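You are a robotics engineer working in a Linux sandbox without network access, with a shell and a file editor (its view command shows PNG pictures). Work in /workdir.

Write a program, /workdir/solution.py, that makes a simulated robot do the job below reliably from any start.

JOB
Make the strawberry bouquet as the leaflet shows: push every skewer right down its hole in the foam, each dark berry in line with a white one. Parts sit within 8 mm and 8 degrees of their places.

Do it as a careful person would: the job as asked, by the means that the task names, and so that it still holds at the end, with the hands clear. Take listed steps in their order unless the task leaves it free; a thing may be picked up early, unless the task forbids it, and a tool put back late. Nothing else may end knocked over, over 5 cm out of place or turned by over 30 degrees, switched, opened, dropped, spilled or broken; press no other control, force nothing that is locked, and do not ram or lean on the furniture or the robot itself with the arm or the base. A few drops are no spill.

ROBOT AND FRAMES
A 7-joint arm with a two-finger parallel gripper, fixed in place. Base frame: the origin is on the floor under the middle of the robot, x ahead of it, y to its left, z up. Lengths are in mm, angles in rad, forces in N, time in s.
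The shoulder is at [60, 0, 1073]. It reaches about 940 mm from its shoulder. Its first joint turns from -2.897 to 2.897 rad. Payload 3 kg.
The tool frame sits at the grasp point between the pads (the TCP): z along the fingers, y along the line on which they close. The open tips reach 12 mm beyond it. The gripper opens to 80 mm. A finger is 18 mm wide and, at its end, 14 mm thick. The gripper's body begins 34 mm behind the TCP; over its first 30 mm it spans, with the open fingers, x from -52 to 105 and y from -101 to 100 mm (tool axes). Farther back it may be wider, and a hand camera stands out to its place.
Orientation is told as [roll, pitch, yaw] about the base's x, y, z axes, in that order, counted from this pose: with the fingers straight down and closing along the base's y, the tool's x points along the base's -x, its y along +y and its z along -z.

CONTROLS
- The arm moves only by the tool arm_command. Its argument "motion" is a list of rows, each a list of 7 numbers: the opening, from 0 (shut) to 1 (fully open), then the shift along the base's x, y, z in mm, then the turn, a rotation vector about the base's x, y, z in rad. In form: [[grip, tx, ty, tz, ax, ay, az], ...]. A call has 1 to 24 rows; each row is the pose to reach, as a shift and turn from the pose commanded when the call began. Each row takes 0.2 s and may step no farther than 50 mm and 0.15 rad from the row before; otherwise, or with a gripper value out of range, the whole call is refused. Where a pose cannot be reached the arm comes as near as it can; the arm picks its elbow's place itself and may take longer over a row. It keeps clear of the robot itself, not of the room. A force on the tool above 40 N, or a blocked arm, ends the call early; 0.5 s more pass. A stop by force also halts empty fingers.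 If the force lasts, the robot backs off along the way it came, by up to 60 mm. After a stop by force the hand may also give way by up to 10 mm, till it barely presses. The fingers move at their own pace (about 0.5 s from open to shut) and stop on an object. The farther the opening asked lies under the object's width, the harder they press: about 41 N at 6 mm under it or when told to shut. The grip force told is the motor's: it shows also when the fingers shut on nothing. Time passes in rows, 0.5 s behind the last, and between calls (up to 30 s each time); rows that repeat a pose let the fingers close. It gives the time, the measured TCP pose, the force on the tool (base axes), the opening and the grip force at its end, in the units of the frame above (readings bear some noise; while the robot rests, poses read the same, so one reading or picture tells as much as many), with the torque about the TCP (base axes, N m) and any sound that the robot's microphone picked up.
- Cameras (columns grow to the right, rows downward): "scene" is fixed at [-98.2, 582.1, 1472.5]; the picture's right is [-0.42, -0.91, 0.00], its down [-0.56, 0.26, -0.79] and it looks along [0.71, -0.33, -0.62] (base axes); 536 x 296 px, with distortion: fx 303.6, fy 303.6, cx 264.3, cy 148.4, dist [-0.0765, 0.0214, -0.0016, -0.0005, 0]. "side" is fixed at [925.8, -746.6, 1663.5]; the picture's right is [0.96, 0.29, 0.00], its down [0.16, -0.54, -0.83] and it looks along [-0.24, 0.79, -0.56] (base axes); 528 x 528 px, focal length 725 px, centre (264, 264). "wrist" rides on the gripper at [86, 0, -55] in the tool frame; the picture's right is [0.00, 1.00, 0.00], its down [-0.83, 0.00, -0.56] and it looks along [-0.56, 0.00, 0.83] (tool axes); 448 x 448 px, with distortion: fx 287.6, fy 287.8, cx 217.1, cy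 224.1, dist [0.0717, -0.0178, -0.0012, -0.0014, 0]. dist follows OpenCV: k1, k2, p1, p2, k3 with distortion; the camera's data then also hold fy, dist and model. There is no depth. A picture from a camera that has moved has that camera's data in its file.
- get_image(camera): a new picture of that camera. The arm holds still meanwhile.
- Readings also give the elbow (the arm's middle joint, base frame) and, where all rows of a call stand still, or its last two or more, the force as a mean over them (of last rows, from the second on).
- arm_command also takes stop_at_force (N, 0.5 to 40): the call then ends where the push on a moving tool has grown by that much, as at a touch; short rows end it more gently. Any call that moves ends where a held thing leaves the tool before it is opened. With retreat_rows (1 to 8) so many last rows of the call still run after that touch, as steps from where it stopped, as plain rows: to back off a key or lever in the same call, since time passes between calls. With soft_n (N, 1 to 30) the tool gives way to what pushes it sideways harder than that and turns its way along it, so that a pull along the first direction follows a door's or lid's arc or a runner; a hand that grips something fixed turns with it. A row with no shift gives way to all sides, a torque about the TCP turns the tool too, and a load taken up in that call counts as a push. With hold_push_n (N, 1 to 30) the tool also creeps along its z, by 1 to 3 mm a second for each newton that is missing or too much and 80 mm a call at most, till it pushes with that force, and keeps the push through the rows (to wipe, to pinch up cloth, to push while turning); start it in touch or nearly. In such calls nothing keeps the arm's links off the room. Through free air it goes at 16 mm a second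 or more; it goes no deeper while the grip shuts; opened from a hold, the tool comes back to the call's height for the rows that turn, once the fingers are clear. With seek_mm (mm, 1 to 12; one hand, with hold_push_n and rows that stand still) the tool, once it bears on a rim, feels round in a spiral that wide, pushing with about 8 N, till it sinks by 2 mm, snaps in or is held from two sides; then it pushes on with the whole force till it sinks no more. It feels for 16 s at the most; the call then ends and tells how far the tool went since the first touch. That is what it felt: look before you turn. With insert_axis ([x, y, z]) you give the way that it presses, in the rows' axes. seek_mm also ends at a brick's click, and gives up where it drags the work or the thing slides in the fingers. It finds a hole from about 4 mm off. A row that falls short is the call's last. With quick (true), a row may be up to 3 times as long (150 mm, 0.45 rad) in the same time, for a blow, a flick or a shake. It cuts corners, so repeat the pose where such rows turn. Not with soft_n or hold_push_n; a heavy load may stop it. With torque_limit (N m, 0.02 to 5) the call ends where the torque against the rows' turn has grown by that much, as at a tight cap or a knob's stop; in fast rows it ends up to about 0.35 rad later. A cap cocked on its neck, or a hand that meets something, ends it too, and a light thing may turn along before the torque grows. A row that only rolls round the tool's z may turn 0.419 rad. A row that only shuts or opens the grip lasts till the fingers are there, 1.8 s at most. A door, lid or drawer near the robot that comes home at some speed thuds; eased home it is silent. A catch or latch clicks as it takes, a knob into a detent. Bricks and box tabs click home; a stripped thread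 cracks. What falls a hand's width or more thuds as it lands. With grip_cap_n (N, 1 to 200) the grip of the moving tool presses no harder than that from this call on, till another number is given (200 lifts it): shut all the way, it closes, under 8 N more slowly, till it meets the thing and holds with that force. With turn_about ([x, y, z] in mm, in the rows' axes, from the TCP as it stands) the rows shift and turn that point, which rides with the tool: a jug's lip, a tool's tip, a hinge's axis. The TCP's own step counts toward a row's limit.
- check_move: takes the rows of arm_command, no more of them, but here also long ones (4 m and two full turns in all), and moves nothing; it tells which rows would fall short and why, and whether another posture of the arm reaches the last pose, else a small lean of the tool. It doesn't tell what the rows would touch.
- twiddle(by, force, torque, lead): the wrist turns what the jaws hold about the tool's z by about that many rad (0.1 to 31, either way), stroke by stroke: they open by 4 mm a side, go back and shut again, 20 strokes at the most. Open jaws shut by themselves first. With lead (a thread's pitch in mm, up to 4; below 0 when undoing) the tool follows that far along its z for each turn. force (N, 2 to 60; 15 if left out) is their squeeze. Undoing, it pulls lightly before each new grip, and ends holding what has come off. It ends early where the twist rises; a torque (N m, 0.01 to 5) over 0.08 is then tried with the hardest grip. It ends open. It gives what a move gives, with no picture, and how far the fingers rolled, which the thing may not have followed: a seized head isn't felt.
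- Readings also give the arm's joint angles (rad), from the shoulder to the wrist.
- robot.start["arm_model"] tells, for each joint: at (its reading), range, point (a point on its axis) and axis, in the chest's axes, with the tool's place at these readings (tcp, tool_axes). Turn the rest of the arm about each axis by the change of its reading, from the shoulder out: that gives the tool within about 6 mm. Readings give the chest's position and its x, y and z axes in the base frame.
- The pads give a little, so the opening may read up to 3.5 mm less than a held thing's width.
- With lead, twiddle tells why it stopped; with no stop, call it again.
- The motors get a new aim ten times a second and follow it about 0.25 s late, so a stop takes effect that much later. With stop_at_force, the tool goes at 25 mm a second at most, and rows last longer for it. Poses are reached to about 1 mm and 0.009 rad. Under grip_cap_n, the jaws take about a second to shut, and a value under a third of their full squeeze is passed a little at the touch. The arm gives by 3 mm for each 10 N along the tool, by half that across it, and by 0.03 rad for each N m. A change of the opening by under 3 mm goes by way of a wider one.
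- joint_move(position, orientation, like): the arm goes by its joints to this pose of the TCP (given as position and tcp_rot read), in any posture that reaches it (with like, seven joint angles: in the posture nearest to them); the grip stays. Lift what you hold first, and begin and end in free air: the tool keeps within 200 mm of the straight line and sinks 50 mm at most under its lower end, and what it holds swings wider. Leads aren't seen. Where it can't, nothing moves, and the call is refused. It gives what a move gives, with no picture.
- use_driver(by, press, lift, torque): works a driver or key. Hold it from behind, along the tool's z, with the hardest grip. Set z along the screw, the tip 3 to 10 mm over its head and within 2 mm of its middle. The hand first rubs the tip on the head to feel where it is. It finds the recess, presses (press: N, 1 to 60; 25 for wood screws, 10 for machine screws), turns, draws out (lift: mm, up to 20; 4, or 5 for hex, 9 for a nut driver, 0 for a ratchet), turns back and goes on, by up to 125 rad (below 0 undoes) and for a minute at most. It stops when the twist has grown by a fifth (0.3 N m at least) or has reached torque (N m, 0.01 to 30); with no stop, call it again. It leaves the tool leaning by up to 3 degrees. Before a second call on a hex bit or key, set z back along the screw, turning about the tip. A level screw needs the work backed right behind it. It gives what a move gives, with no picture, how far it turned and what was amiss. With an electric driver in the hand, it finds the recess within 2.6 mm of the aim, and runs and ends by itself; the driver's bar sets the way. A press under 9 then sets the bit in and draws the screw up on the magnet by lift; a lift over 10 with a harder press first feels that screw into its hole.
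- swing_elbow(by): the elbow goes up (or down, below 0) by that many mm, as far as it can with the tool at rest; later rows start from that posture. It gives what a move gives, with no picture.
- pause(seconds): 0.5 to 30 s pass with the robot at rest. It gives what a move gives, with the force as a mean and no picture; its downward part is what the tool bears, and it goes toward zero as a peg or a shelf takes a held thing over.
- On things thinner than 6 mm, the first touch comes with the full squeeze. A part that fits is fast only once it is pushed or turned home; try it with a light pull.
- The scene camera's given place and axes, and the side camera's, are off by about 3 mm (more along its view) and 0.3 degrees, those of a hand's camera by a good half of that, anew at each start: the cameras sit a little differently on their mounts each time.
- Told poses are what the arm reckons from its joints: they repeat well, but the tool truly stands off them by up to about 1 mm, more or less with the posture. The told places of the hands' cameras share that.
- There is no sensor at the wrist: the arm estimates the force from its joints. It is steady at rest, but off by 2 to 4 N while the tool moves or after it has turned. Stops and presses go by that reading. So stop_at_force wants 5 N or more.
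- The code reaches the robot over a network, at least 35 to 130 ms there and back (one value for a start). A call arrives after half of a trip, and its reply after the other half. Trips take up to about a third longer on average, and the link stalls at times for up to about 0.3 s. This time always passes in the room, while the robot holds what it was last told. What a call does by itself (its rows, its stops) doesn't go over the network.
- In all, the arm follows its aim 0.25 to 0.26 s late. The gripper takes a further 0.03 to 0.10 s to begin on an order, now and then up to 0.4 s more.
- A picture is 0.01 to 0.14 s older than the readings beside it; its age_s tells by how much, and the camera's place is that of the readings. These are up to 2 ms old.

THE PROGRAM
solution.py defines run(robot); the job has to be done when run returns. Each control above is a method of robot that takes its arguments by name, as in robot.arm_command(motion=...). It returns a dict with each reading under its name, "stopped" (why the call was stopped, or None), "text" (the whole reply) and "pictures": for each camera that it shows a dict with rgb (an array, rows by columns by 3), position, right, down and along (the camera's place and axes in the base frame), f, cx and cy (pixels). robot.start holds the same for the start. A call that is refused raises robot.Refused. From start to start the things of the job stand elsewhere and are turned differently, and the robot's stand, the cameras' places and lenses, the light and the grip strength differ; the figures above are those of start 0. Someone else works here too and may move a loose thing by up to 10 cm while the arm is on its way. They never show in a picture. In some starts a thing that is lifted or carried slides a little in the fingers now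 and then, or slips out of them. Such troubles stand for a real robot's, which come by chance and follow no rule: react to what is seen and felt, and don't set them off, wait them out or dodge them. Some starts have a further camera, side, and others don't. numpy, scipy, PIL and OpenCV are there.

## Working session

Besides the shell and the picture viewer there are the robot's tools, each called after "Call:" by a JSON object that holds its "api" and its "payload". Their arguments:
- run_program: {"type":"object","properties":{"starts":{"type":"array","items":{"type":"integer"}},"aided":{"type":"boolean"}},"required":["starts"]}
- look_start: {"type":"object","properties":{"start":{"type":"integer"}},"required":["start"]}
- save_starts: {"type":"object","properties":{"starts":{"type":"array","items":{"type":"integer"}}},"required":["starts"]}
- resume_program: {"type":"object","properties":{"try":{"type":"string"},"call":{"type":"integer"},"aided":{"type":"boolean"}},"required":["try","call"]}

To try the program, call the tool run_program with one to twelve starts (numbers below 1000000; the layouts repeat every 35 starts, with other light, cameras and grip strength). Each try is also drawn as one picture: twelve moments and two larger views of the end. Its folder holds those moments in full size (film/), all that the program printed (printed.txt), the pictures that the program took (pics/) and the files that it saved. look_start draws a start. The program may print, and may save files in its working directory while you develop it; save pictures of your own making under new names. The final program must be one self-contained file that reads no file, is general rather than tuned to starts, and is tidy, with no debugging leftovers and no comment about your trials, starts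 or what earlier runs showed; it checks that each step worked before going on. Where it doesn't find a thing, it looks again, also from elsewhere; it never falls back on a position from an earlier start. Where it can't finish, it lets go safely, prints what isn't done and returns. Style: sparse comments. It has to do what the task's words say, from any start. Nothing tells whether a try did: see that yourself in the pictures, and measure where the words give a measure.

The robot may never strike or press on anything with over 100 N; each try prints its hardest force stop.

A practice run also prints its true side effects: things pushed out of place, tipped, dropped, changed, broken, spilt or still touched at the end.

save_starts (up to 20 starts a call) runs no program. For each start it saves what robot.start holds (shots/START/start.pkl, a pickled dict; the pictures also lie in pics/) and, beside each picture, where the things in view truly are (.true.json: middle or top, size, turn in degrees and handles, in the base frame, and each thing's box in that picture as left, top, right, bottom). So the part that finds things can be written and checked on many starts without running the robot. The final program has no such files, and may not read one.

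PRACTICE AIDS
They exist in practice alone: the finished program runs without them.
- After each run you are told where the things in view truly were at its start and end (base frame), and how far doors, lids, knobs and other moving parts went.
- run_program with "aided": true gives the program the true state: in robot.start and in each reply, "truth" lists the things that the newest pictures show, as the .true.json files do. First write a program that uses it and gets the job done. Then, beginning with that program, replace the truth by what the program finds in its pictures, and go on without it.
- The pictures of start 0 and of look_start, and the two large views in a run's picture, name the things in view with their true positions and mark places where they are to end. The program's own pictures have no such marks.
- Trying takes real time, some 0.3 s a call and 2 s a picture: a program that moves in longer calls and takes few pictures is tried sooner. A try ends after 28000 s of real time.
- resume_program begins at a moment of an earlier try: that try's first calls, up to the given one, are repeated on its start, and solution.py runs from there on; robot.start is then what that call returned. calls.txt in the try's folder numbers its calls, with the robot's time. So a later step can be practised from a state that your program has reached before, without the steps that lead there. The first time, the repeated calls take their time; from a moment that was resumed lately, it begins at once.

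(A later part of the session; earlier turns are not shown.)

Call:
{"api": "run_program", "payload": {"starts": [35,43,47,49,53,108,220,361,472,583,694,805]}}

```text
start 35: the program ran to its end; ended at 485 s after 329 calls; force stops 0; side effects: none; picture: runs/015_start35/film.png
truly, at the start (base frame, mm): weighted tin planter pot middle [601.0, 327.0, 799.0], turned -66.0 degrees; heart pick middle [864.0, 87.0, 857.0], turned -76.0 degrees; pearl berry pop middle [400.0, 554.0, 837.0], turned -61.0 degrees; pearl berry pop middle [473.0, 423.0, 837.0], turned -61.0 degrees; pearl berry pop middle [876.0, 206.0, 837.0], turned -76.0 degrees; pearl berry pop middle [912.0, 61.0, 837.0], turned -76.0 degrees; pink berry pop middle [330.0, 516.0, 819.0], turned -61.0 degrees; dark berry pop middle [816.0, 114.0, 819.0], turned -76.0 degrees; pink berry pop middle [366.0, 450.0, 819.0], turned -61.0 degrees; dark berry pop middle [798.0, 187.0, 819.0], turned -76.0 degrees; pink berry pop middle [403.0, 385.0, 819.0], turned -61.0 degrees; dark berry pop middle [436.0, 489.0, 819.0], turned -61.0 degrees; pink berry pop middle [834.0, 42.0, 819.0], turned -76.0 degrees; dark berry pop middle [894.0, 134.0, 819.0], turned -76.0 degrees
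truly, at the end (base frame, mm): weighted tin planter pot middle [601.0, 328.0, 799.0], turned -67.0 degrees; heart pick middle [603.0, 327.0, 933.0], turned -67.0 degrees; pearl berry pop middle [616.0, 366.0, 909.0], turned -105.0 degrees; pearl berry pop middle [639.0, 313.0, 909.0], turned -121.0 degrees; pearl berry pop middle [587.0, 289.0, 909.0], turned -35.0 degrees; pearl berry pop middle [563.0, 343.0, 909.0], turned -88.0 degrees; pink berry pop middle [661.0, 354.0, 886.0], turned 45.0 degrees; dark berry pop middle [577.0, 267.0, 886.0], turned -41.0 degrees; pink berry pop middle [540.0, 302.0, 886.0], turned -109.0 degrees; dark berry pop middle [662.0, 303.0, 886.0], turned -167.0 degrees; pink berry pop middle [575.0, 388.0, 886.0], turned -40.0 degrees; dark berry pop middle [540.0, 352.0, 886.0], turned 19.0 degrees; pink berry pop middle [627.0, 267.0, 886.0], turned -33.0 degrees; dark berry pop middle [624.0, 389.0, 886.0], turned 11.0 degrees
truly, parts that move: pink treat box lid flap turns from 90 (shut) to 0 (open) degrees: 0 at the start, 0 to 0 on the way, 0 at the end; light switch rocker turns from -7 (shut) to 7 (open) degrees: 7 at the start, 7 to 7 on the way, 7 at the end
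The bouquet is finished.

start 43: the program ran to its end; ended at 498 s after 332 calls; force stops 0; side effects: none; picture: runs/015_start43/film.png
truly, at the start (base frame, mm): weighted tin planter pot middle [691.0, -258.0, 799.0], turned -106.0 degrees; heart pick middle [572.0, -552.0, 857.0], turned -93.0 degrees; pearl berry pop middle [676.0, 131.0, 837.0], turned -75.0 degrees; pearl berry pop middle [715.0, -14.0, 837.0], turned -75.0 degrees; pearl berry pop middle [618.0, -441.0, 837.0], turned -93.0 degrees; pearl berry pop middle [610.0, -591.0, 837.0], turned -93.0 degrees; pink berry pop middle [599.0, 110.0, 819.0], turned -75.0 degrees; dark berry pop middle [534.0, -512.0, 819.0], turned -93.0 degrees; pink berry pop middle [619.0, 37.0, 819.0], turned -75.0 degrees; dark berry pop middle [538.0, -437.0, 819.0], turned -93.0 degrees; pink berry pop middle [638.0, -35.0, 819.0], turned -75.0 degrees; dark berry pop middle [696.0, 58.0, 819.0], turned -75.0 degrees; pink berry pop middle [530.0, -587.0, 819.0], turned -93.0 degrees; dark berry pop middle [614.0, -516.0, 819.0], turned -93.0 degrees; drying stand middle [658.0, 48.0, 753.0], turned -75.0 degrees
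truly, at the end (base frame, mm): weighted tin planter pot middle [691.0, -258.0, 799.0], turned -106.0 degrees; heart pick middle [692.0, -261.0, 933.0], turned -106.0 degrees; pearl berry pop middle [672.0, -222.0, 909.0], turned 153.0 degrees; pearl berry pop middle [655.0, -278.0, 909.0], turned -55.0 degrees; pearl berry pop middle [727.0, -239.0, 909.0], turned -85.0 degrees; pearl berry pop middle [711.0, -294.0, 909.0], turned -98.0 degrees; pink berry pop middle [628.0, -240.0, 886.0], turned -174.0 degrees; dark berry pop middle [722.0, -316.0, 886.0], turned -160.0 degrees; pink berry pop middle [672.0, -321.0, 886.0], turned -53.0 degrees; dark berry pop middle [634.0, -290.0, 886.0], turned -72.0 degrees; pink berry pop middle [710.0, -195.0, 886.0], turned -75.0 degrees; dark berry pop middle [660.0, -201.0, 886.0], turned 3.0 degrees; pink berry pop middle [754.0, -277.0, 886.0], turned 172.0 degrees; dark berry pop middle [749.0, -227.0, 886.0], turned -45.0 degrees
truly, parts that move: pink treat box lid flap turns from 90 (shut) to 0 (open) degrees: 0 at the start, 0 to 0 on the way, 0 at the end; light switch rocker turns from -7 (shut) to 7 (open) degrees: 7 at the start, 7 to 7 on the way, 7 at the end
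The bouquet is finished.

start 47: the program ran to its end; ended at 487 s after 331 calls; force stops 0; side effects: none; picture: runs/015_start47/film.png
truly, at the start (base frame, mm): weighted tin planter pot middle [631.0, 272.0, 799.0], turned -14.0 degrees; heart pick middle [757.0, 4.0, 857.0], turned -42.0 degrees; pearl berry pop middle [412.0, 483.0, 837.0], turned -63.0 degrees; pearl berry pop middle [479.0, 349.0, 837.0], turned -63.0 degrees; pearl berry pop middle [699.0, 109.0, 837.0], turned -42.0 degrees; pearl berry pop middle [811.0, 9.0, 837.0], turned -42.0 degrees; pink berry pop middle [341.0, 447.0, 819.0], turned -63.0 degrees; dark berry pop middle [702.0, 0.0, 819.0], turned -42.0 degrees; pink berry pop middle [374.0, 380.0, 819.0], turned -63.0 degrees; dark berry pop middle [646.0, 50.0, 819.0], turned -42.0 degrees; pink berry pop middle [408.0, 313.0, 819.0], turned -63.0 degrees; dark berry pop middle [446.0, 416.0, 819.0], turned -63.0 degrees; pink berry pop middle [757.0, -50.0, 819.0], turned -42.0 degrees; dark berry pop middle [755.0, 59.0, 819.0], turned -42.0 degrees; drying stand middle [410.0, 398.0, 753.0], turned -63.0 degrees
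truly, at the end (base frame, mm): weighted tin planter pot middle [631.0, 272.0, 799.0], turned -14.0 degrees; heart pick middle [630.0, 274.0, 933.0], turned -14.0 degrees; pearl berry pop middle [651.0, 236.0, 909.0], turned -85.0 degrees; pearl berry pop middle [596.0, 251.0, 909.0], turned -133.0 degrees; pearl berry pop middle [666.0, 293.0, 909.0], turned -37.0 degrees; pearl berry pop middle [610.0, 307.0, 909.0], turned -11.0 degrees; pink berry pop middle [695.0, 256.0, 886.0], turned 8.0 degrees; dark berry pop middle [687.0, 306.0, 886.0], turned -116.0 degrees; pink berry pop middle [615.0, 208.0, 886.0], turned -81.0 degrees; dark berry pop middle [664.0, 215.0, 886.0], turned -151.0 degrees; pink berry pop middle [646.0, 335.0, 886.0], turned -103.0 degrees; dark berry pop middle [597.0, 328.0, 886.0], turned -28.0 degrees; pink berry pop middle [567.0, 288.0, 886.0], turned 122.0 degrees; dark berry pop middle [574.0, 239.0, 886.0], turned 112.0 degrees
truly, parts that move: pink treat box lid flap turns from 90 (shut) to 0 (open) degrees: 0 at the start, 0 to 0 on the way, 0 at the end
The bouquet is finished.

start 49: the program ran to its end; ended at 543 s after 357 calls; force stops 0; side effects: none; picture: runs/015_start49/film.png
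truly, at the start (base frame, mm): weighted tin planter pot middle [651.0, 312.0, 799.0], turned -46.0 degrees; heart pick middle [802.0, 35.0, 857.0], turned -9.0 degrees; pearl berry pop middle [348.0, 501.0, 837.0], turned -36.0 degrees; pearl berry pop middle [470.0, 414.0, 837.0], turned -36.0 degrees; pearl berry pop middle [696.0, 92.0, 837.0], turned -9.0 degrees; pearl berry pop middle [845.0, 69.0, 837.0], turned -9.0 degrees; pink berry pop middle [301.0, 436.0, 819.0], turned -36.0 degrees; dark berry pop middle [758.0, 2.0, 819.0], turned -9.0 degrees; pink berry pop middle [362.0, 392.0, 819.0], turned -36.0 degrees; dark berry pop middle [684.0, 14.0, 819.0], turned -9.0 degrees; pink berry pop middle [423.0, 349.0, 819.0], turned -36.0 degrees; dark berry pop middle [409.0, 457.0, 819.0], turned -36.0 degrees; pink berry pop middle [832.0, -10.0, 819.0], turned -9.0 degrees; dark berry pop middle [770.0, 81.0, 819.0], turned -9.0 degrees
truly, at the end (base frame, mm): weighted tin planter pot middle [651.0, 312.0, 799.0], turned -46.0 degrees; heart pick middle [653.0, 314.0, 933.0], turned -46.0 degrees; pearl berry pop middle [650.0, 271.0, 909.0], turned -16.0 degrees; pearl berry pop middle [653.0, 353.0, 909.0], turned -54.0 degrees; pearl berry pop middle [692.0, 312.0, 909.0], turned -7.0 degrees; pearl berry pop middle [610.0, 312.0, 909.0], turned 8.0 degrees; pink berry pop middle [604.0, 267.0, 886.0], turned -128.0 degrees; dark berry pop middle [650.0, 246.0, 886.0], turned 44.0 degrees; pink berry pop middle [606.0, 359.0, 886.0], turned -3.0 degrees; dark berry pop middle [653.0, 377.0, 886.0], turned 60.0 degrees; pink berry pop middle [699.0, 357.0, 886.0], turned -152.0 degrees; dark berry pop middle [717.0, 311.0, 886.0], turned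 -108.0 degrees; pink berry pop middle [697.0, 264.0, 886.0], turned 93.0 degrees; dark berry pop middle [586.0, 313.0, 886.0], turned 109.0 degrees
truly, parts that move: pink treat box lid flap turns from 90 (shut) to 0 (open) degrees: 0 at the start, 0 to 0 on the way, 0 at the end
Setback: the pink skewer left the fingers.
The bouquet is finished.

start 53: the program ran to its end; ended at 485 s after 339 calls; force stops 0; side effects: none; picture: runs/015_start53/film.png
truly, at the start (base frame, mm): weighted tin planter pot middle [676.0, 316.0, 799.0], turned -42.0 degrees; heart pick middle [851.0, 95.0, 857.0], turned -68.0 degrees; pearl berry pop middle [393.0, 533.0, 837.0], turned -9.0 degrees; pearl berry pop middle [541.0, 509.0, 837.0], turned -9.0 degrees; pearl berry pop middle [846.0, 215.0, 837.0], turned -68.0 degrees; pearl berry pop middle [902.0, 75.0, 837.0], turned -68.0 degrees; pink berry pop middle [380.0, 454.0, 819.0], turned -9.0 degrees; dark berry pop middle [800.0, 115.0, 819.0], turned -68.0 degrees; pink berry pop middle [455.0, 442.0, 819.0], turned -9.0 degrees; dark berry pop middle [772.0, 185.0, 819.0], turned -68.0 degrees; pink berry pop middle [529.0, 431.0, 819.0], turned -9.0 degrees; dark berry pop middle [467.0, 521.0, 819.0], turned -9.0 degrees; pink berry pop middle [828.0, 46.0, 819.0], turned -68.0 degrees; dark berry pop middle [874.0, 145.0, 819.0], turned -68.0 degrees; drying stand middle [461.0, 483.0, 753.0], turned -9.0 degrees
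truly, at the end (base frame, mm): weighted tin planter pot middle [676.0, 316.0, 799.0], turned -42.0 degrees; heart pick middle [679.0, 318.0, 933.0], turned -42.0 degrees; pearl berry pop middle [635.0, 314.0, 909.0], turned -45.0 degrees; pearl berry pop middle [675.0, 358.0, 909.0], turned -20.0 degrees; pearl berry pop middle [717.0, 319.0, 909.0], turned -71.0 degrees; pearl berry pop middle [678.0, 275.0, 909.0], turned -26.0 degrees; pink berry pop middle [725.0, 273.0, 886.0], turned 38.0 degrees; dark berry pop middle [742.0, 320.0, 886.0], turned -95.0 degrees; pink berry pop middle [633.0, 267.0, 886.0], turned -69.0 degrees; dark berry pop middle [611.0, 313.0, 886.0], turned 135.0 degrees; pink berry pop middle [628.0, 360.0, 886.0], turned 30.0 degrees; dark berry pop middle [673.0, 382.0, 886.0], turned -26.0 degrees; pink berry pop middle [720.0, 366.0, 886.0], turned -121.0 degrees; dark berry pop middle [680.0, 251.0, 886.0], turned 0.0 degrees
truly, parts that move: pink treat box lid flap turns from 90 (shut) to 0 (open) degrees: 0 at the start, 0 to 0 on the way, 0 at the end
The bouquet is finished.

start 108: the program ran to its end; ended at 485 s after 335 calls; force stops 0; side effects: none; picture: runs/015_start108/film.png
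truly, at the start (base frame, mm): weighted tin planter pot middle [611.0, 333.0, 799.0], turned -35.0 degrees; heart pick middle [810.0, 140.0, 857.0], turned -19.0 degrees; pearl berry pop middle [393.0, 554.0, 837.0], turned -48.0 degrees; pearl berry pop middle [494.0, 443.0, 837.0], turned -48.0 degrees; pearl berry pop middle [716.0, 214.0, 837.0], turned -19.0 degrees; pearl berry pop middle [858.0, 167.0, 837.0], turned -19.0 degrees; pink berry pop middle [334.0, 501.0, 819.0], turned -48.0 degrees; dark berry pop middle [762.0, 115.0, 819.0], turned -19.0 degrees; pink berry pop middle [384.0, 445.0, 819.0], turned -48.0 degrees; dark berry pop middle [691.0, 139.0, 819.0], turned -19.0 degrees; pink berry pop middle [434.0, 389.0, 819.0], turned -48.0 degrees; dark berry pop middle [444.0, 499.0, 819.0], turned -48.0 degrees; pink berry pop middle [833.0, 91.0, 819.0], turned -19.0 degrees; dark berry pop middle [787.0, 191.0, 819.0], turned -19.0 degrees
truly, at the end (base frame, mm): weighted tin planter pot middle [612.0, 334.0, 799.0], turned -35.0 degrees; heart pick middle [614.0, 333.0, 933.0], turned -35.0 degrees; pearl berry pop middle [606.0, 374.0, 909.0], turned -63.0 degrees; pearl berry pop middle [652.0, 340.0, 909.0], turned -67.0 degrees; pearl berry pop middle [571.0, 326.0, 909.0], turned -59.0 degrees; pearl berry pop middle [619.0, 293.0, 909.0], turned 6.0 degrees; pink berry pop middle [575.0, 280.0, 886.0], turned 34.0 degrees; dark berry pop middle [623.0, 269.0, 886.0], turned 64.0 degrees; pink berry pop middle [558.0, 372.0, 886.0], turned -11.0 degrees; dark berry pop middle [601.0, 398.0, 886.0], turned 10.0 degrees; pink berry pop middle [650.0, 387.0, 886.0], turned 177.0 degrees; dark berry pop middle [677.0, 344.0, 887.0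], turned -104.0 degrees; pink berry pop middle [666.0, 296.0, 886.0], turned 104.0 degrees; dark berry pop middle [547.0, 323.0, 886.0], turned 88.0 degrees
truly, parts that move: pink treat box lid flap turns from 90 (shut) to 0 (open) degrees: 0 at the start, 0 to 0 on the way, 0 at the end
The bouquet is finished.

start 220: the program ran to its end; ended at 517 s after 345 calls; force stops 0; side effects: none; picture: runs/015_start220/film.png
truly, at the start (base frame, mm): weighted tin planter pot middle [648.0, 273.0, 799.0], turned -24.0 degrees; heart pick middle [847.0, 68.0, 857.0], turned -23.0 degrees; pearl berry pop middle [426.0, 538.0, 837.0], turned -42.0 degrees; pearl berry pop middle [537.0, 437.0, 837.0], turned -42.0 degrees; pearl berry pop middle [758.0, 148.0, 837.0], turned -23.0 degrees; pearl berry pop middle [896.0, 90.0, 837.0], turned -23.0 degrees; pink berry pop middle [372.0, 479.0, 819.0], turned -42.0 degrees; dark berry pop middle [796.0, 45.0, 819.0], turned -23.0 degrees; pink berry pop middle [428.0, 428.0, 819.0], turned -42.0 degrees; dark berry pop middle [727.0, 74.0, 819.0], turned -23.0 degrees; pink berry pop middle [483.0, 378.0, 819.0], turned -42.0 degrees; dark berry pop middle [481.0, 487.0, 819.0], turned -42.0 degrees; pink berry pop middle [865.0, 16.0, 819.0], turned -23.0 degrees; dark berry pop middle [827.0, 119.0, 819.0], turned -23.0 degrees
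truly, at the end (base frame, mm): weighted tin planter pot middle [648.0, 273.0, 799.0], turned -24.0 degrees; heart pick middle [647.0, 271.0, 933.0], turned -24.0 degrees; pearl berry pop middle [686.0, 287.0, 909.0], turned -75.0 degrees; pearl berry pop middle [633.0, 312.0, 909.0], turned -53.0 degrees; pearl berry pop middle [610.0, 258.0, 909.0], turned -46.0 degrees; pearl berry pop middle [662.0, 235.0, 909.0], turned -3.0 degrees; pink berry pop middle [708.0, 246.0, 886.0], turned -6.0 degrees; dark berry pop middle [671.0, 212.0, 886.0], turned 43.0 degrees; pink berry pop middle [588.0, 300.0, 886.0], turned -133.0 degrees; dark berry pop middle [625.0, 335.0, 886.0], turned 21.0 degrees; pink berry pop middle [621.0, 214.0, 886.0], turned -81.0 degrees; dark berry pop middle [709.0, 297.0, 886.0], turned -126.0 degrees; pink berry pop middle [675.0, 333.0, 886.0], turned 52.0 degrees; dark berry pop middle [587.0, 250.0, 886.0], turned 117.0 degrees
truly, parts that move: pink treat box lid flap turns from 90 (shut) to 0 (open) degrees: 0 at the start, 0 to 0 on the way, 0 at the end; light switch rocker turns from -7 (shut) to 7 (open) degrees: 7 at the start, 7 to 7 on the way, 7 at the end
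The bouquet is finished.

start 361: the program ran to its end; ended at 510 s after 337 calls; force stops 0; side effects: none; picture: runs/015_start361/film.png
truly, at the start (base frame, mm): weighted tin planter pot middle [621.0, 353.0, 799.0], turned -68.0 degrees; heart pick middle [838.0, 88.0, 857.0], turned -57.0 degrees; pearl berry pop middle [367.0, 560.0, 837.0], turned -22.0 degrees; pearl berry pop middle [506.0, 503.0, 837.0], turned -22.0 degrees; pearl berry pop middle [810.0, 204.0, 837.0], turned -57.0 degrees; pearl berry pop middle [892.0, 78.0, 837.0], turned -57.0 degrees; pink berry pop middle [337.0, 486.0, 819.0], turned -22.0 degrees; dark berry pop middle [784.0, 98.0, 819.0], turned -57.0 degrees; pink berry pop middle [406.0, 458.0, 819.0], turned -22.0 degrees; dark berry pop middle [743.0, 161.0, 819.0], turned -57.0 degrees; pink berry pop middle [476.0, 429.0, 819.0], turned -22.0 degrees; dark berry pop middle [436.0, 532.0, 819.0], turned -22.0 degrees; pink berry pop middle [824.0, 35.0, 819.0], turned -57.0 degrees; dark berry pop middle [851.0, 141.0, 819.0], turned -57.0 degrees; drying stand middle [422.0, 495.0, 753.0], turned -22.0 degrees
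truly, at the end (base frame, mm): weighted tin planter pot middle [622.0, 353.0, 799.0], turned -69.0 degrees; heart pick middle [625.0, 353.0, 933.0], turned -69.0 degrees; pearl berry pop middle [660.0, 337.0, 909.0], turned -91.0 degrees; pearl berry pop middle [606.0, 315.0, 909.0], turned -9.0 degrees; pearl berry pop middle [639.0, 390.0, 909.0], turned -66.0 degrees; pearl berry pop middle [584.0, 369.0, 909.0], turned -62.0 degrees; pink berry pop middle [561.0, 329.0, 886.0], turned -137.0 degrees; dark berry pop middle [649.0, 413.0, 886.0], turned -92.0 degrees; pink berry pop middle [598.0, 414.0, 886.0], turned -15.0 degrees; dark berry pop middle [562.0, 379.0, 886.0], turned 58.0 degrees; pink berry pop middle [646.0, 292.0, 886.0], turned 68.0 degrees; dark berry pop middle [682.0, 327.0, 886.0], turned -101.0 degrees; pink berry pop middle [683.0, 377.0, 886.0], turned -62.0 degrees; dark berry pop middle [596.0, 293.0, 886.0], turned -25.0 degrees
truly, parts that move: pink treat box lid flap turns from 90 (shut) to 0 (open) degrees: 0 at the start, 0 to 0 on the way, 0 at the end; light switch rocker turns from -7 (shut) to 7 (open) degrees: 7 at the start, 7 to 7 on the way, 7 at the end
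The bouquet is finished.

start 472: the program ran to its end; ended at 476 s after 330 calls; force stops 0; side effects: none; picture: runs/015_start472/film.png
truly, at the start (base frame, mm): weighted tin planter pot middle [638.0, 329.0, 799.0], turned -34.0 degrees; heart pick middle [785.0, -2.0, 857.0], turned -74.0 degrees; pearl berry pop middle [395.0, 536.0, 837.0], turned -37.0 degrees; pearl berry pop middle [515.0, 446.0, 837.0], turned -37.0 degrees; pearl berry pop middle [793.0, 118.0, 837.0], turned -74.0 degrees; pearl berry pop middle [834.0, -27.0, 837.0], turned -74.0 degrees; pink berry pop middle [347.0, 472.0, 819.0], turned -37.0 degrees; dark berry pop middle [737.0, 24.0, 819.0], turned -74.0 degrees; pink berry pop middle [407.0, 427.0, 819.0], turned -37.0 degrees; dark berry pop middle [716.0, 96.0, 819.0], turned -74.0 degrees; pink berry pop middle [467.0, 382.0, 819.0], turned -37.0 degrees; dark berry pop middle [455.0, 491.0, 819.0], turned -37.0 degrees; pink berry pop middle [757.0, -48.0, 819.0], turned -74.0 degrees; dark berry pop middle [814.0, 46.0, 819.0], turned -74.0 degrees
truly, at the end (base frame, mm): weighted tin planter pot middle [639.0, 329.0, 799.0], turned -34.0 degrees; heart pick middle [642.0, 327.0, 933.0], turned -35.0 degrees; pearl berry pop middle [632.0, 369.0, 909.0], turned -64.0 degrees; pearl berry pop middle [680.0, 337.0, 909.0], turned -56.0 degrees; pearl berry pop middle [599.0, 321.0, 909.0], turned -134.0 degrees; pearl berry pop middle [646.0, 288.0, 909.0], turned 18.0 degrees; pink berry pop middle [694.0, 292.0, 886.0], turned 38.0 degrees; dark berry pop middle [704.0, 341.0, 886.0], turned -135.0 degrees; pink berry pop middle [603.0, 274.0, 886.0], turned -61.0 degrees; dark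 berry pop middle [652.0, 264.0, 886.0], turned -18.0 degrees; pink berry pop middle [585.0, 366.0, 886.0], turned -3.0 degrees; dark berry pop middle [627.0, 393.0, 886.0], turned -19.0 degrees; pink berry pop middle [676.0, 383.0, 886.0], turned -133.0 degrees; dark berry pop middle [575.0, 316.0, 886.0], turned 67.0 degrees
truly, parts that move: pink treat box lid flap turns from 90 (shut) to 0 (open) degrees: 0 at the start, 0 to 0 on the way, 0 at the end
The bouquet is finished.

start 583: the program ran to its end; ended at 501 s after 331 calls; force stops 0; side effects: none; picture: runs/015_start583/film.png
truly, at the start (base frame, mm): weighted tin planter pot middle [631.0, 350.0, 799.0], turned -66.0 degrees; heart pick middle [775.0, 53.0, 857.0], turned -55.0 degrees; pearl berry pop middle [331.0, 519.0, 837.0], turned -34.0 degrees; pearl berry pop middle [456.0, 435.0, 837.0], turned -34.0 degrees; pearl berry pop middle [743.0, 168.0, 837.0], turned -55.0 degrees; pearl berry pop middle [829.0, 45.0, 837.0], turned -55.0 degrees; pink berry pop middle [287.0, 453.0, 819.0], turned -34.0 degrees; dark berry pop middle [721.0, 61.0, 819.0], turned -55.0 degrees; pink berry pop middle [349.0, 411.0, 819.0], turned -34.0 degrees; dark berry pop middle [678.0, 123.0, 819.0], turned -55.0 degrees; pink berry pop middle [411.0, 369.0, 819.0], turned -34.0 degrees; dark berry pop middle [394.0, 477.0, 819.0], turned -34.0 degrees; pink berry pop middle [763.0, 0.0, 819.0], turned -55.0 degrees; dark berry pop middle [786.0, 107.0, 819.0], turned -55.0 degrees; drying stand middle [372.0, 445.0, 753.0], turned -34.0 degrees
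truly, at the end (base frame, mm): weighted tin planter pot middle [631.0, 350.0, 799.0], turned -67.0 degrees; heart pick middle [632.0, 352.0, 933.0], turned -66.0 degrees; pearl berry pop middle [594.0, 365.0, 909.0], turned -99.0 degrees; pearl berry pop middle [616.0, 312.0, 909.0], turned -25.0 degrees; pearl berry pop middle [647.0, 388.0, 909.0], turned -54.0 degrees; pearl berry pop middle [670.0, 335.0, 909.0], turned -68.0 degrees; pink berry pop middle [571.0, 324.0, 886.0], turned -134.0 degrees; dark berry pop middle [608.0, 289.0, 886.0], turned -51.0 degrees; pink berry pop middle [658.0, 290.0, 886.0], turned -23.0 degrees; dark berry pop middle [570.0, 374.0, 886.0], turned 61.0 degrees; pink berry pop middle [605.0, 410.0, 886.0], turned -34.0 degrees; dark berry pop middle [656.0, 411.0, 886.0], turned -110.0 degrees; pink berry pop middle [692.0, 376.0, 886.0], turned -76.0 degrees; dark berry pop middle [692.0, 325.0, 886.0], turned -97.0 degrees
truly, parts that move: pink treat box lid flap turns from 90 (shut) to 0 (open) degrees: 0 at the start, 0 to 0 on the way, 0 at the end; light switch rocker turns from -7 (shut) to 7 (open) degrees: 7 at the start, 7 to 7 on the way, 7 at the end
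The bouquet is finished.

start 694: the program ran to its end; ended at 495 s after 317 calls; force stops 0; side effects: none; picture: runs/015_start694/film.png
truly, at the start (base frame, mm): weighted tin planter pot middle [581.0, 298.0, 799.0], turned -68.0 degrees; heart pick middle [790.0, -2.0, 857.0], turned -34.0 degrees; pearl berry pop middle [433.0, 624.0, 837.0], turned -33.0 degrees; pearl berry pop middle [559.0, 543.0, 837.0], turned -33.0 degrees; pearl berry pop middle [720.0, 94.0, 837.0], turned -34.0 degrees; pearl berry pop middle [843.0, 10.0, 837.0], turned -34.0 degrees; pink berry pop middle [390.0, 557.0, 819.0], turned -33.0 degrees; dark berry pop middle [736.0, -14.0, 819.0], turned -34.0 degrees; pink berry pop middle [453.0, 516.0, 819.0], turned -33.0 degrees; dark berry pop middle [674.0, 29.0, 819.0], turned -34.0 degrees; pink berry pop middle [516.0, 476.0, 819.0], turned -33.0 degrees; dark berry pop middle [496.0, 584.0, 819.0], turned -33.0 degrees; pink berry pop middle [798.0, -56.0, 819.0], turned -34.0 degrees; dark berry pop middle [781.0, 52.0, 819.0], turned -34.0 degrees
truly, at the end (base frame, mm): weighted tin planter pot middle [581.0, 298.0, 799.0], turned -68.0 degrees; heart pick middle [584.0, 298.0, 933.0], turned -68.0 degrees; pearl berry pop middle [565.0, 261.0, 909.0], turned -37.0 degrees; pearl berry pop middle [598.0, 336.0, 909.0], turned -66.0 degrees; pearl berry pop middle [619.0, 282.0, 909.0], turned -49.0 degrees; pearl berry pop middle [543.0, 315.0, 909.0], turned -40.0 degrees; pink berry pop middle [642.0, 322.0, 886.0], turned 43.0 degrees; dark berry pop middle [641.0, 272.0, 886.0], turned -84.0 degrees; pink berry pop middle [605.0, 237.0, 886.0], turned -26.0 degrees; dark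 berry pop middle [607.0, 358.0, 886.0], turned 32.0 degrees; pink berry pop middle [557.0, 359.0, 886.0], turned -36.0 degrees; dark berry pop middle [555.0, 238.0, 886.0], turned -52.0 degrees; pink berry pop middle [520.0, 274.0, 886.0], turned 0.0 degrees; dark berry pop middle [521.0, 325.0, 887.0], turned 86.0 degrees
truly, parts that move: light switch rocker turns from -7 (shut) to 7 (open) degrees: 7 at the start, 7 to 7 on the way, 7 at the end; pink treat box lid flap turns from 90 (shut) to 0 (open) degrees: 0 at the start, 0 to 0 on the way, 0 at the end
The bouquet is finished.

start 805: the program ran to its end; ended at 566 s after 358 calls; force stops 0; side effects: none; picture: runs/015_start805/film.png
truly, at the start (base frame, mm): weighted tin planter pot middle [601.0, 327.0, 799.0], turned -66.0 degrees; heart pick middle [864.0, 87.0, 857.0], turned -76.0 degrees; pearl berry pop middle [400.0, 554.0, 837.0], turned -61.0 degrees; pearl berry pop middle [473.0, 423.0, 837.0], turned -61.0 degrees; pearl berry pop middle [876.0, 206.0, 837.0], turned -76.0 degrees; pearl berry pop middle [912.0, 61.0, 837.0], turned -76.0 degrees; pink berry pop middle [330.0, 516.0, 819.0], turned -61.0 degrees; dark berry pop middle [816.0, 114.0, 819.0], turned -76.0 degrees; pink berry pop middle [366.0, 450.0, 819.0], turned -61.0 degrees; dark berry pop middle [798.0, 187.0, 819.0], turned -76.0 degrees; pink berry pop middle [403.0, 385.0, 819.0], turned -61.0 degrees; dark berry pop middle [436.0, 489.0, 819.0], turned -61.0 degrees; pink berry pop middle [834.0, 42.0, 819.0], turned -76.0 degrees; dark berry pop middle [894.0, 134.0, 819.0], turned -76.0 degrees
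truly, at the end (base frame, mm): weighted tin planter pot middle [601.0, 327.0, 799.0], turned -66.0 degrees; heart pick middle [601.0, 330.0, 933.0], turned -66.0 degrees; pearl berry pop middle [616.0, 365.0, 909.0], turned -105.0 degrees; pearl berry pop middle [639.0, 312.0, 909.0], turned -107.0 degrees; pearl berry pop middle [586.0, 289.0, 909.0], turned -35.0 degrees; pearl berry pop middle [562.0, 342.0, 909.0], turned -88.0 degrees; pink berry pop middle [627.0, 267.0, 886.0], turned -37.0 degrees; dark berry pop middle [577.0, 266.0, 886.0], turned -37.0 degrees; pink berry pop middle [661.0, 353.0, 886.0], turned 76.0 degrees; dark berry pop middle [662.0, 303.0, 886.0], turned -169.0 degrees; pink berry pop middle [574.0, 387.0, 886.0], turned 1.0 degrees; dark berry pop middle [540.0, 351.0, 886.0], turned 14.0 degrees; pink berry pop middle [541.0, 301.0, 886.0], turned -123.0 degrees; dark berry pop middle [624.0, 388.0, 887.0], turned 15.0 degrees
truly, parts that move: pink treat box lid flap turns from 90 (shut) to 0 (open) degrees: 0 at the start, 0 to 0 on the way, 0 at the end; light switch rocker turns from -7 (shut) to 7 (open) degrees: 7 at the start, 7 to 7 on the way, 7 at the end
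The bouquet is finished.
```

```bash
cd /workdir && ls runs/015_start49 runs/015_start49/film; cat runs/015_start49/printed.txt | cut -c1-200; cat rep.py | head -60
```

```text
runs/015_start49:
calls.txt
film
film.png
pics
printed.txt
solution.py

runs/015_start49/film:
00_0s.png
01_28s.png
02_53s.png
03_84s.png
04_110s.png
05_138s.png
06_176s.png
07_223s.png
08_281s.png
09_369s.png
10_457s.png
11_543s.png
Setback: the pink skewer left the fingers.
The bouquet is finished.
import sys,glob,re,numpy as np
def judge(T):
    if not T: return 'no truth'
    pot=T[0]; c=np.array(pot['centre'][:2]); out=[]; used=set(); worst=0
    for t in T[1:]:
        k=t['name'].split()[0]
        if k not in('heart','pearl','pink','dark') or not('pop' in t['name'] or 'pick' in t['name']): continue
        r,z,a0={'heart':(0,933,0),'pearl':(40,909,45),'pink':(65,886,0),'dark':(65,886,45)}[k]
        d=[np.linalg.norm(np.r_[c+r*np.array([np.cos(a),np.sin(a)]),z]-t['centre']) for a in np.radians(pot['yaw']+a0+90*np.arange(4))]
        used.add((k,np.argmin(d))); worst=max(worst,min(d))
        if min(d)>5 or t['centre'][2]>z+2: out.append((k,t['centre'],t['tilt']))
        if k=='heart': hy=t['yaw']-pot['yaw']
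    return f"{'OK' if not out and len(used)==13 and abs(hy)<6 else 'BAD'} worst {worst:.1f} heart {hy} {out}"
for d in sorted(glob.glob(f'runs/{int(sys.argv[1]):03d}_*')):
    L=open(d+'/log.txt').read().split('\n'); end=[l for l in L if ' END ' in l]
    print('==',d,end[0].split()[0] if end else '',judge(eval(end[0].split(' END ')[1])) if end else 'unfinished','| stages',sum(' stage ' in l for l in L),'unseen',sum('measure_held False' in l for l in L),'jm',sum('joint_move' in l for l in L),'press',sum('slide<press_down' in l for l in L)//2)
    if len(sys.argv)>2: continue
    for l in L:
        if '!!' in l or ' path ' in l: print('  ',re.sub(r' q \[.*?\]','',l)[:210])
```

View /workdir/runs/015_start49/film.png

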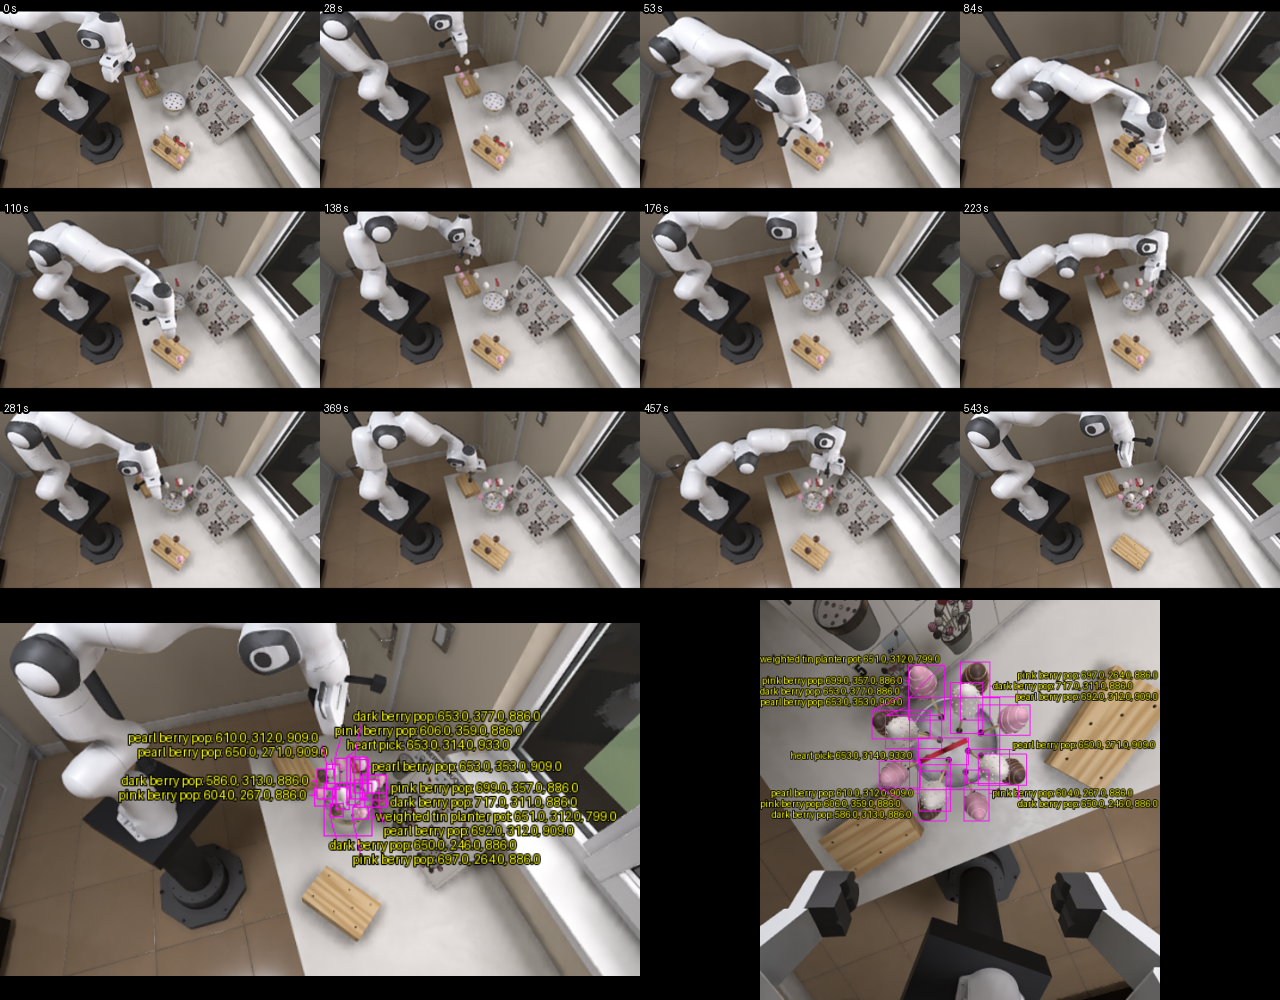

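```bash
cd /workdir && cat > chk15.py <<'E'
import numpy as np
# pot x y yaw | heart x y yaw | 4 white | pink,dark alternating x4
D={35:"601 328 -67 603 327 -67 616 366 639 313 587 289 563 343 661 354 577 267 540 302 662 303 575 388 540 352 627 267 624 389",
43:"691 -258 -106 692 -261 -106 672 -222 655 -278 727 -239 711 -294 628 -240 722 -316 672 -321 634 -290 710 -195 660 -201 754 -277 749 -227",
47:"631 272 -14 630 274 -14 651 236 596 251 666 293 610 307 695 256 687 306 615 208 664 215 646 335 597 328 567 288 574 239",
49:"651 312 -46 653 314 -46 650 271 653 353 692 312 610 312 604 267 650 246 606 359 653 377 699 357 717 311 697 264 586 313",
53:"676 316 -42 679 318 -42 635 314 675 358 717 319 678 275 725 273 742 320 633 267 611 313 628 360 673 382 720 366 680 251",
108:"612 334 -35 614 333 -35 606 374 652 340 571 326 619 293 575 280 623 269 558 372 601 398 650 387 677 344 666 296 547 323",
220:"648 273 -24 647 271 -24 686 287 633 312 610 258 662 235 708 246 671 212 588 300 625 335 621 214 709 297 675 333 587 250",
361:"622 353 -69 625 353 -69 660 337 606 315 639 390 584 369 561 329 649 413 598 414 562 379 646 292 682 327 683 377 596 293",
472:"639 329 -34 642 327 -35 632 369 680 337 599 321 646 288 694 292 704 341 603 274 652 264 585 366 627 393 676 383 575 316",
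583:"631 350 -67 632 352 -66 594 365 616 312 647 388 670 335 571 324 608 289 658 290 570 374 605 410 656 411 692 376 692 325",
694:"581 298 -68 584 298 -68 565 261 598 336 619 282 543 315 642 322 641 272 605 237 607 358 557 359 555 238 520 274 521 325",
805:"601 327 -66 601 330 -66 616 365 639 312 586 289 562 342 627 267 577 266 661 353 662 303 574 387 540 351 541 301 624 388"}
def chk(D):
  for s,t in D.items():
    v=np.array(t.split(),float); c=v[:2]; yaw=v[2]; P=v[6:].reshape(-1,2)-c
    K=['w']*4+['p','d']*4; worst=np.linalg.norm(v[3:5]-c); used=set()
    for k,p in zip(K,P):
        r,a0={'w':(40.6,45),'p':(65.5,0),'d':(65.5,45)}[k]
        d=[np.linalg.norm(r*np.array([np.cos(a),np.sin(a)])-p) for a in np.radians(yaw+a0+90*np.arange(4))]
        used.add((k,np.argmin(d))); worst=max(worst,min(d))
    b=np.degrees(np.arctan2(P[:,1],P[:,0]))
    line=max(min(abs((x-y+180)%360-180) for y in b[:4]) for x in b[5::2])
    print(s,'holes',len(used)+1,'worst mm %.1f'%worst,'heart deg',v[5]-yaw,'dark-white bearing deg %.1f'%line)
if __name__=='__main__': chk(D)
E
python3 chk15.py; grep -n -i "left\|stopp\|thud" runs/015_start49/calls.txt | cut -c1-250 | head; sed -n 1,3p runs/015_start49/calls.txt | cut -c1-250; cmp solution.py runs/015_start49/solution.py && echo same
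```

```text
35 holes 13 worst mm 2.2 heart deg 0.0 dark-white bearing deg 1.7
43 holes 13 worst mm 3.2 heart deg 0.0 dark-white bearing deg 0.9
47 holes 13 worst mm 2.2 heart deg 0.0 dark-white bearing deg 1.0
49 holes 13 worst mm 2.8 heart deg 0.0 dark-white bearing deg 1.0
53 holes 13 worst mm 3.6 heart deg 0.0 dark-white bearing deg 1.2
108 holes 13 worst mm 2.2 heart deg 0.0 dark-white bearing deg 1.4
220 holes 13 worst mm 2.2 heart deg 0.0 dark-white bearing deg 1.3
361 holes 13 worst mm 3.0 heart deg 0.0 dark-white bearing deg 0.6
472 holes 13 worst mm 3.6 heart deg -1.0 dark-white bearing deg 1.6
583 holes 13 worst mm 2.2 heart deg 1.0 dark-white bearing deg 1.2
694 holes 13 worst mm 3.0 heart deg 0.0 dark-white bearing deg 0.7
805 holes 13 worst mm 3.0 heart deg 0.0 dark-white bearing deg 0.9
1 1.6 s arm_command
2 1.7 s get_image
3 4.7 s arm_command
same
```

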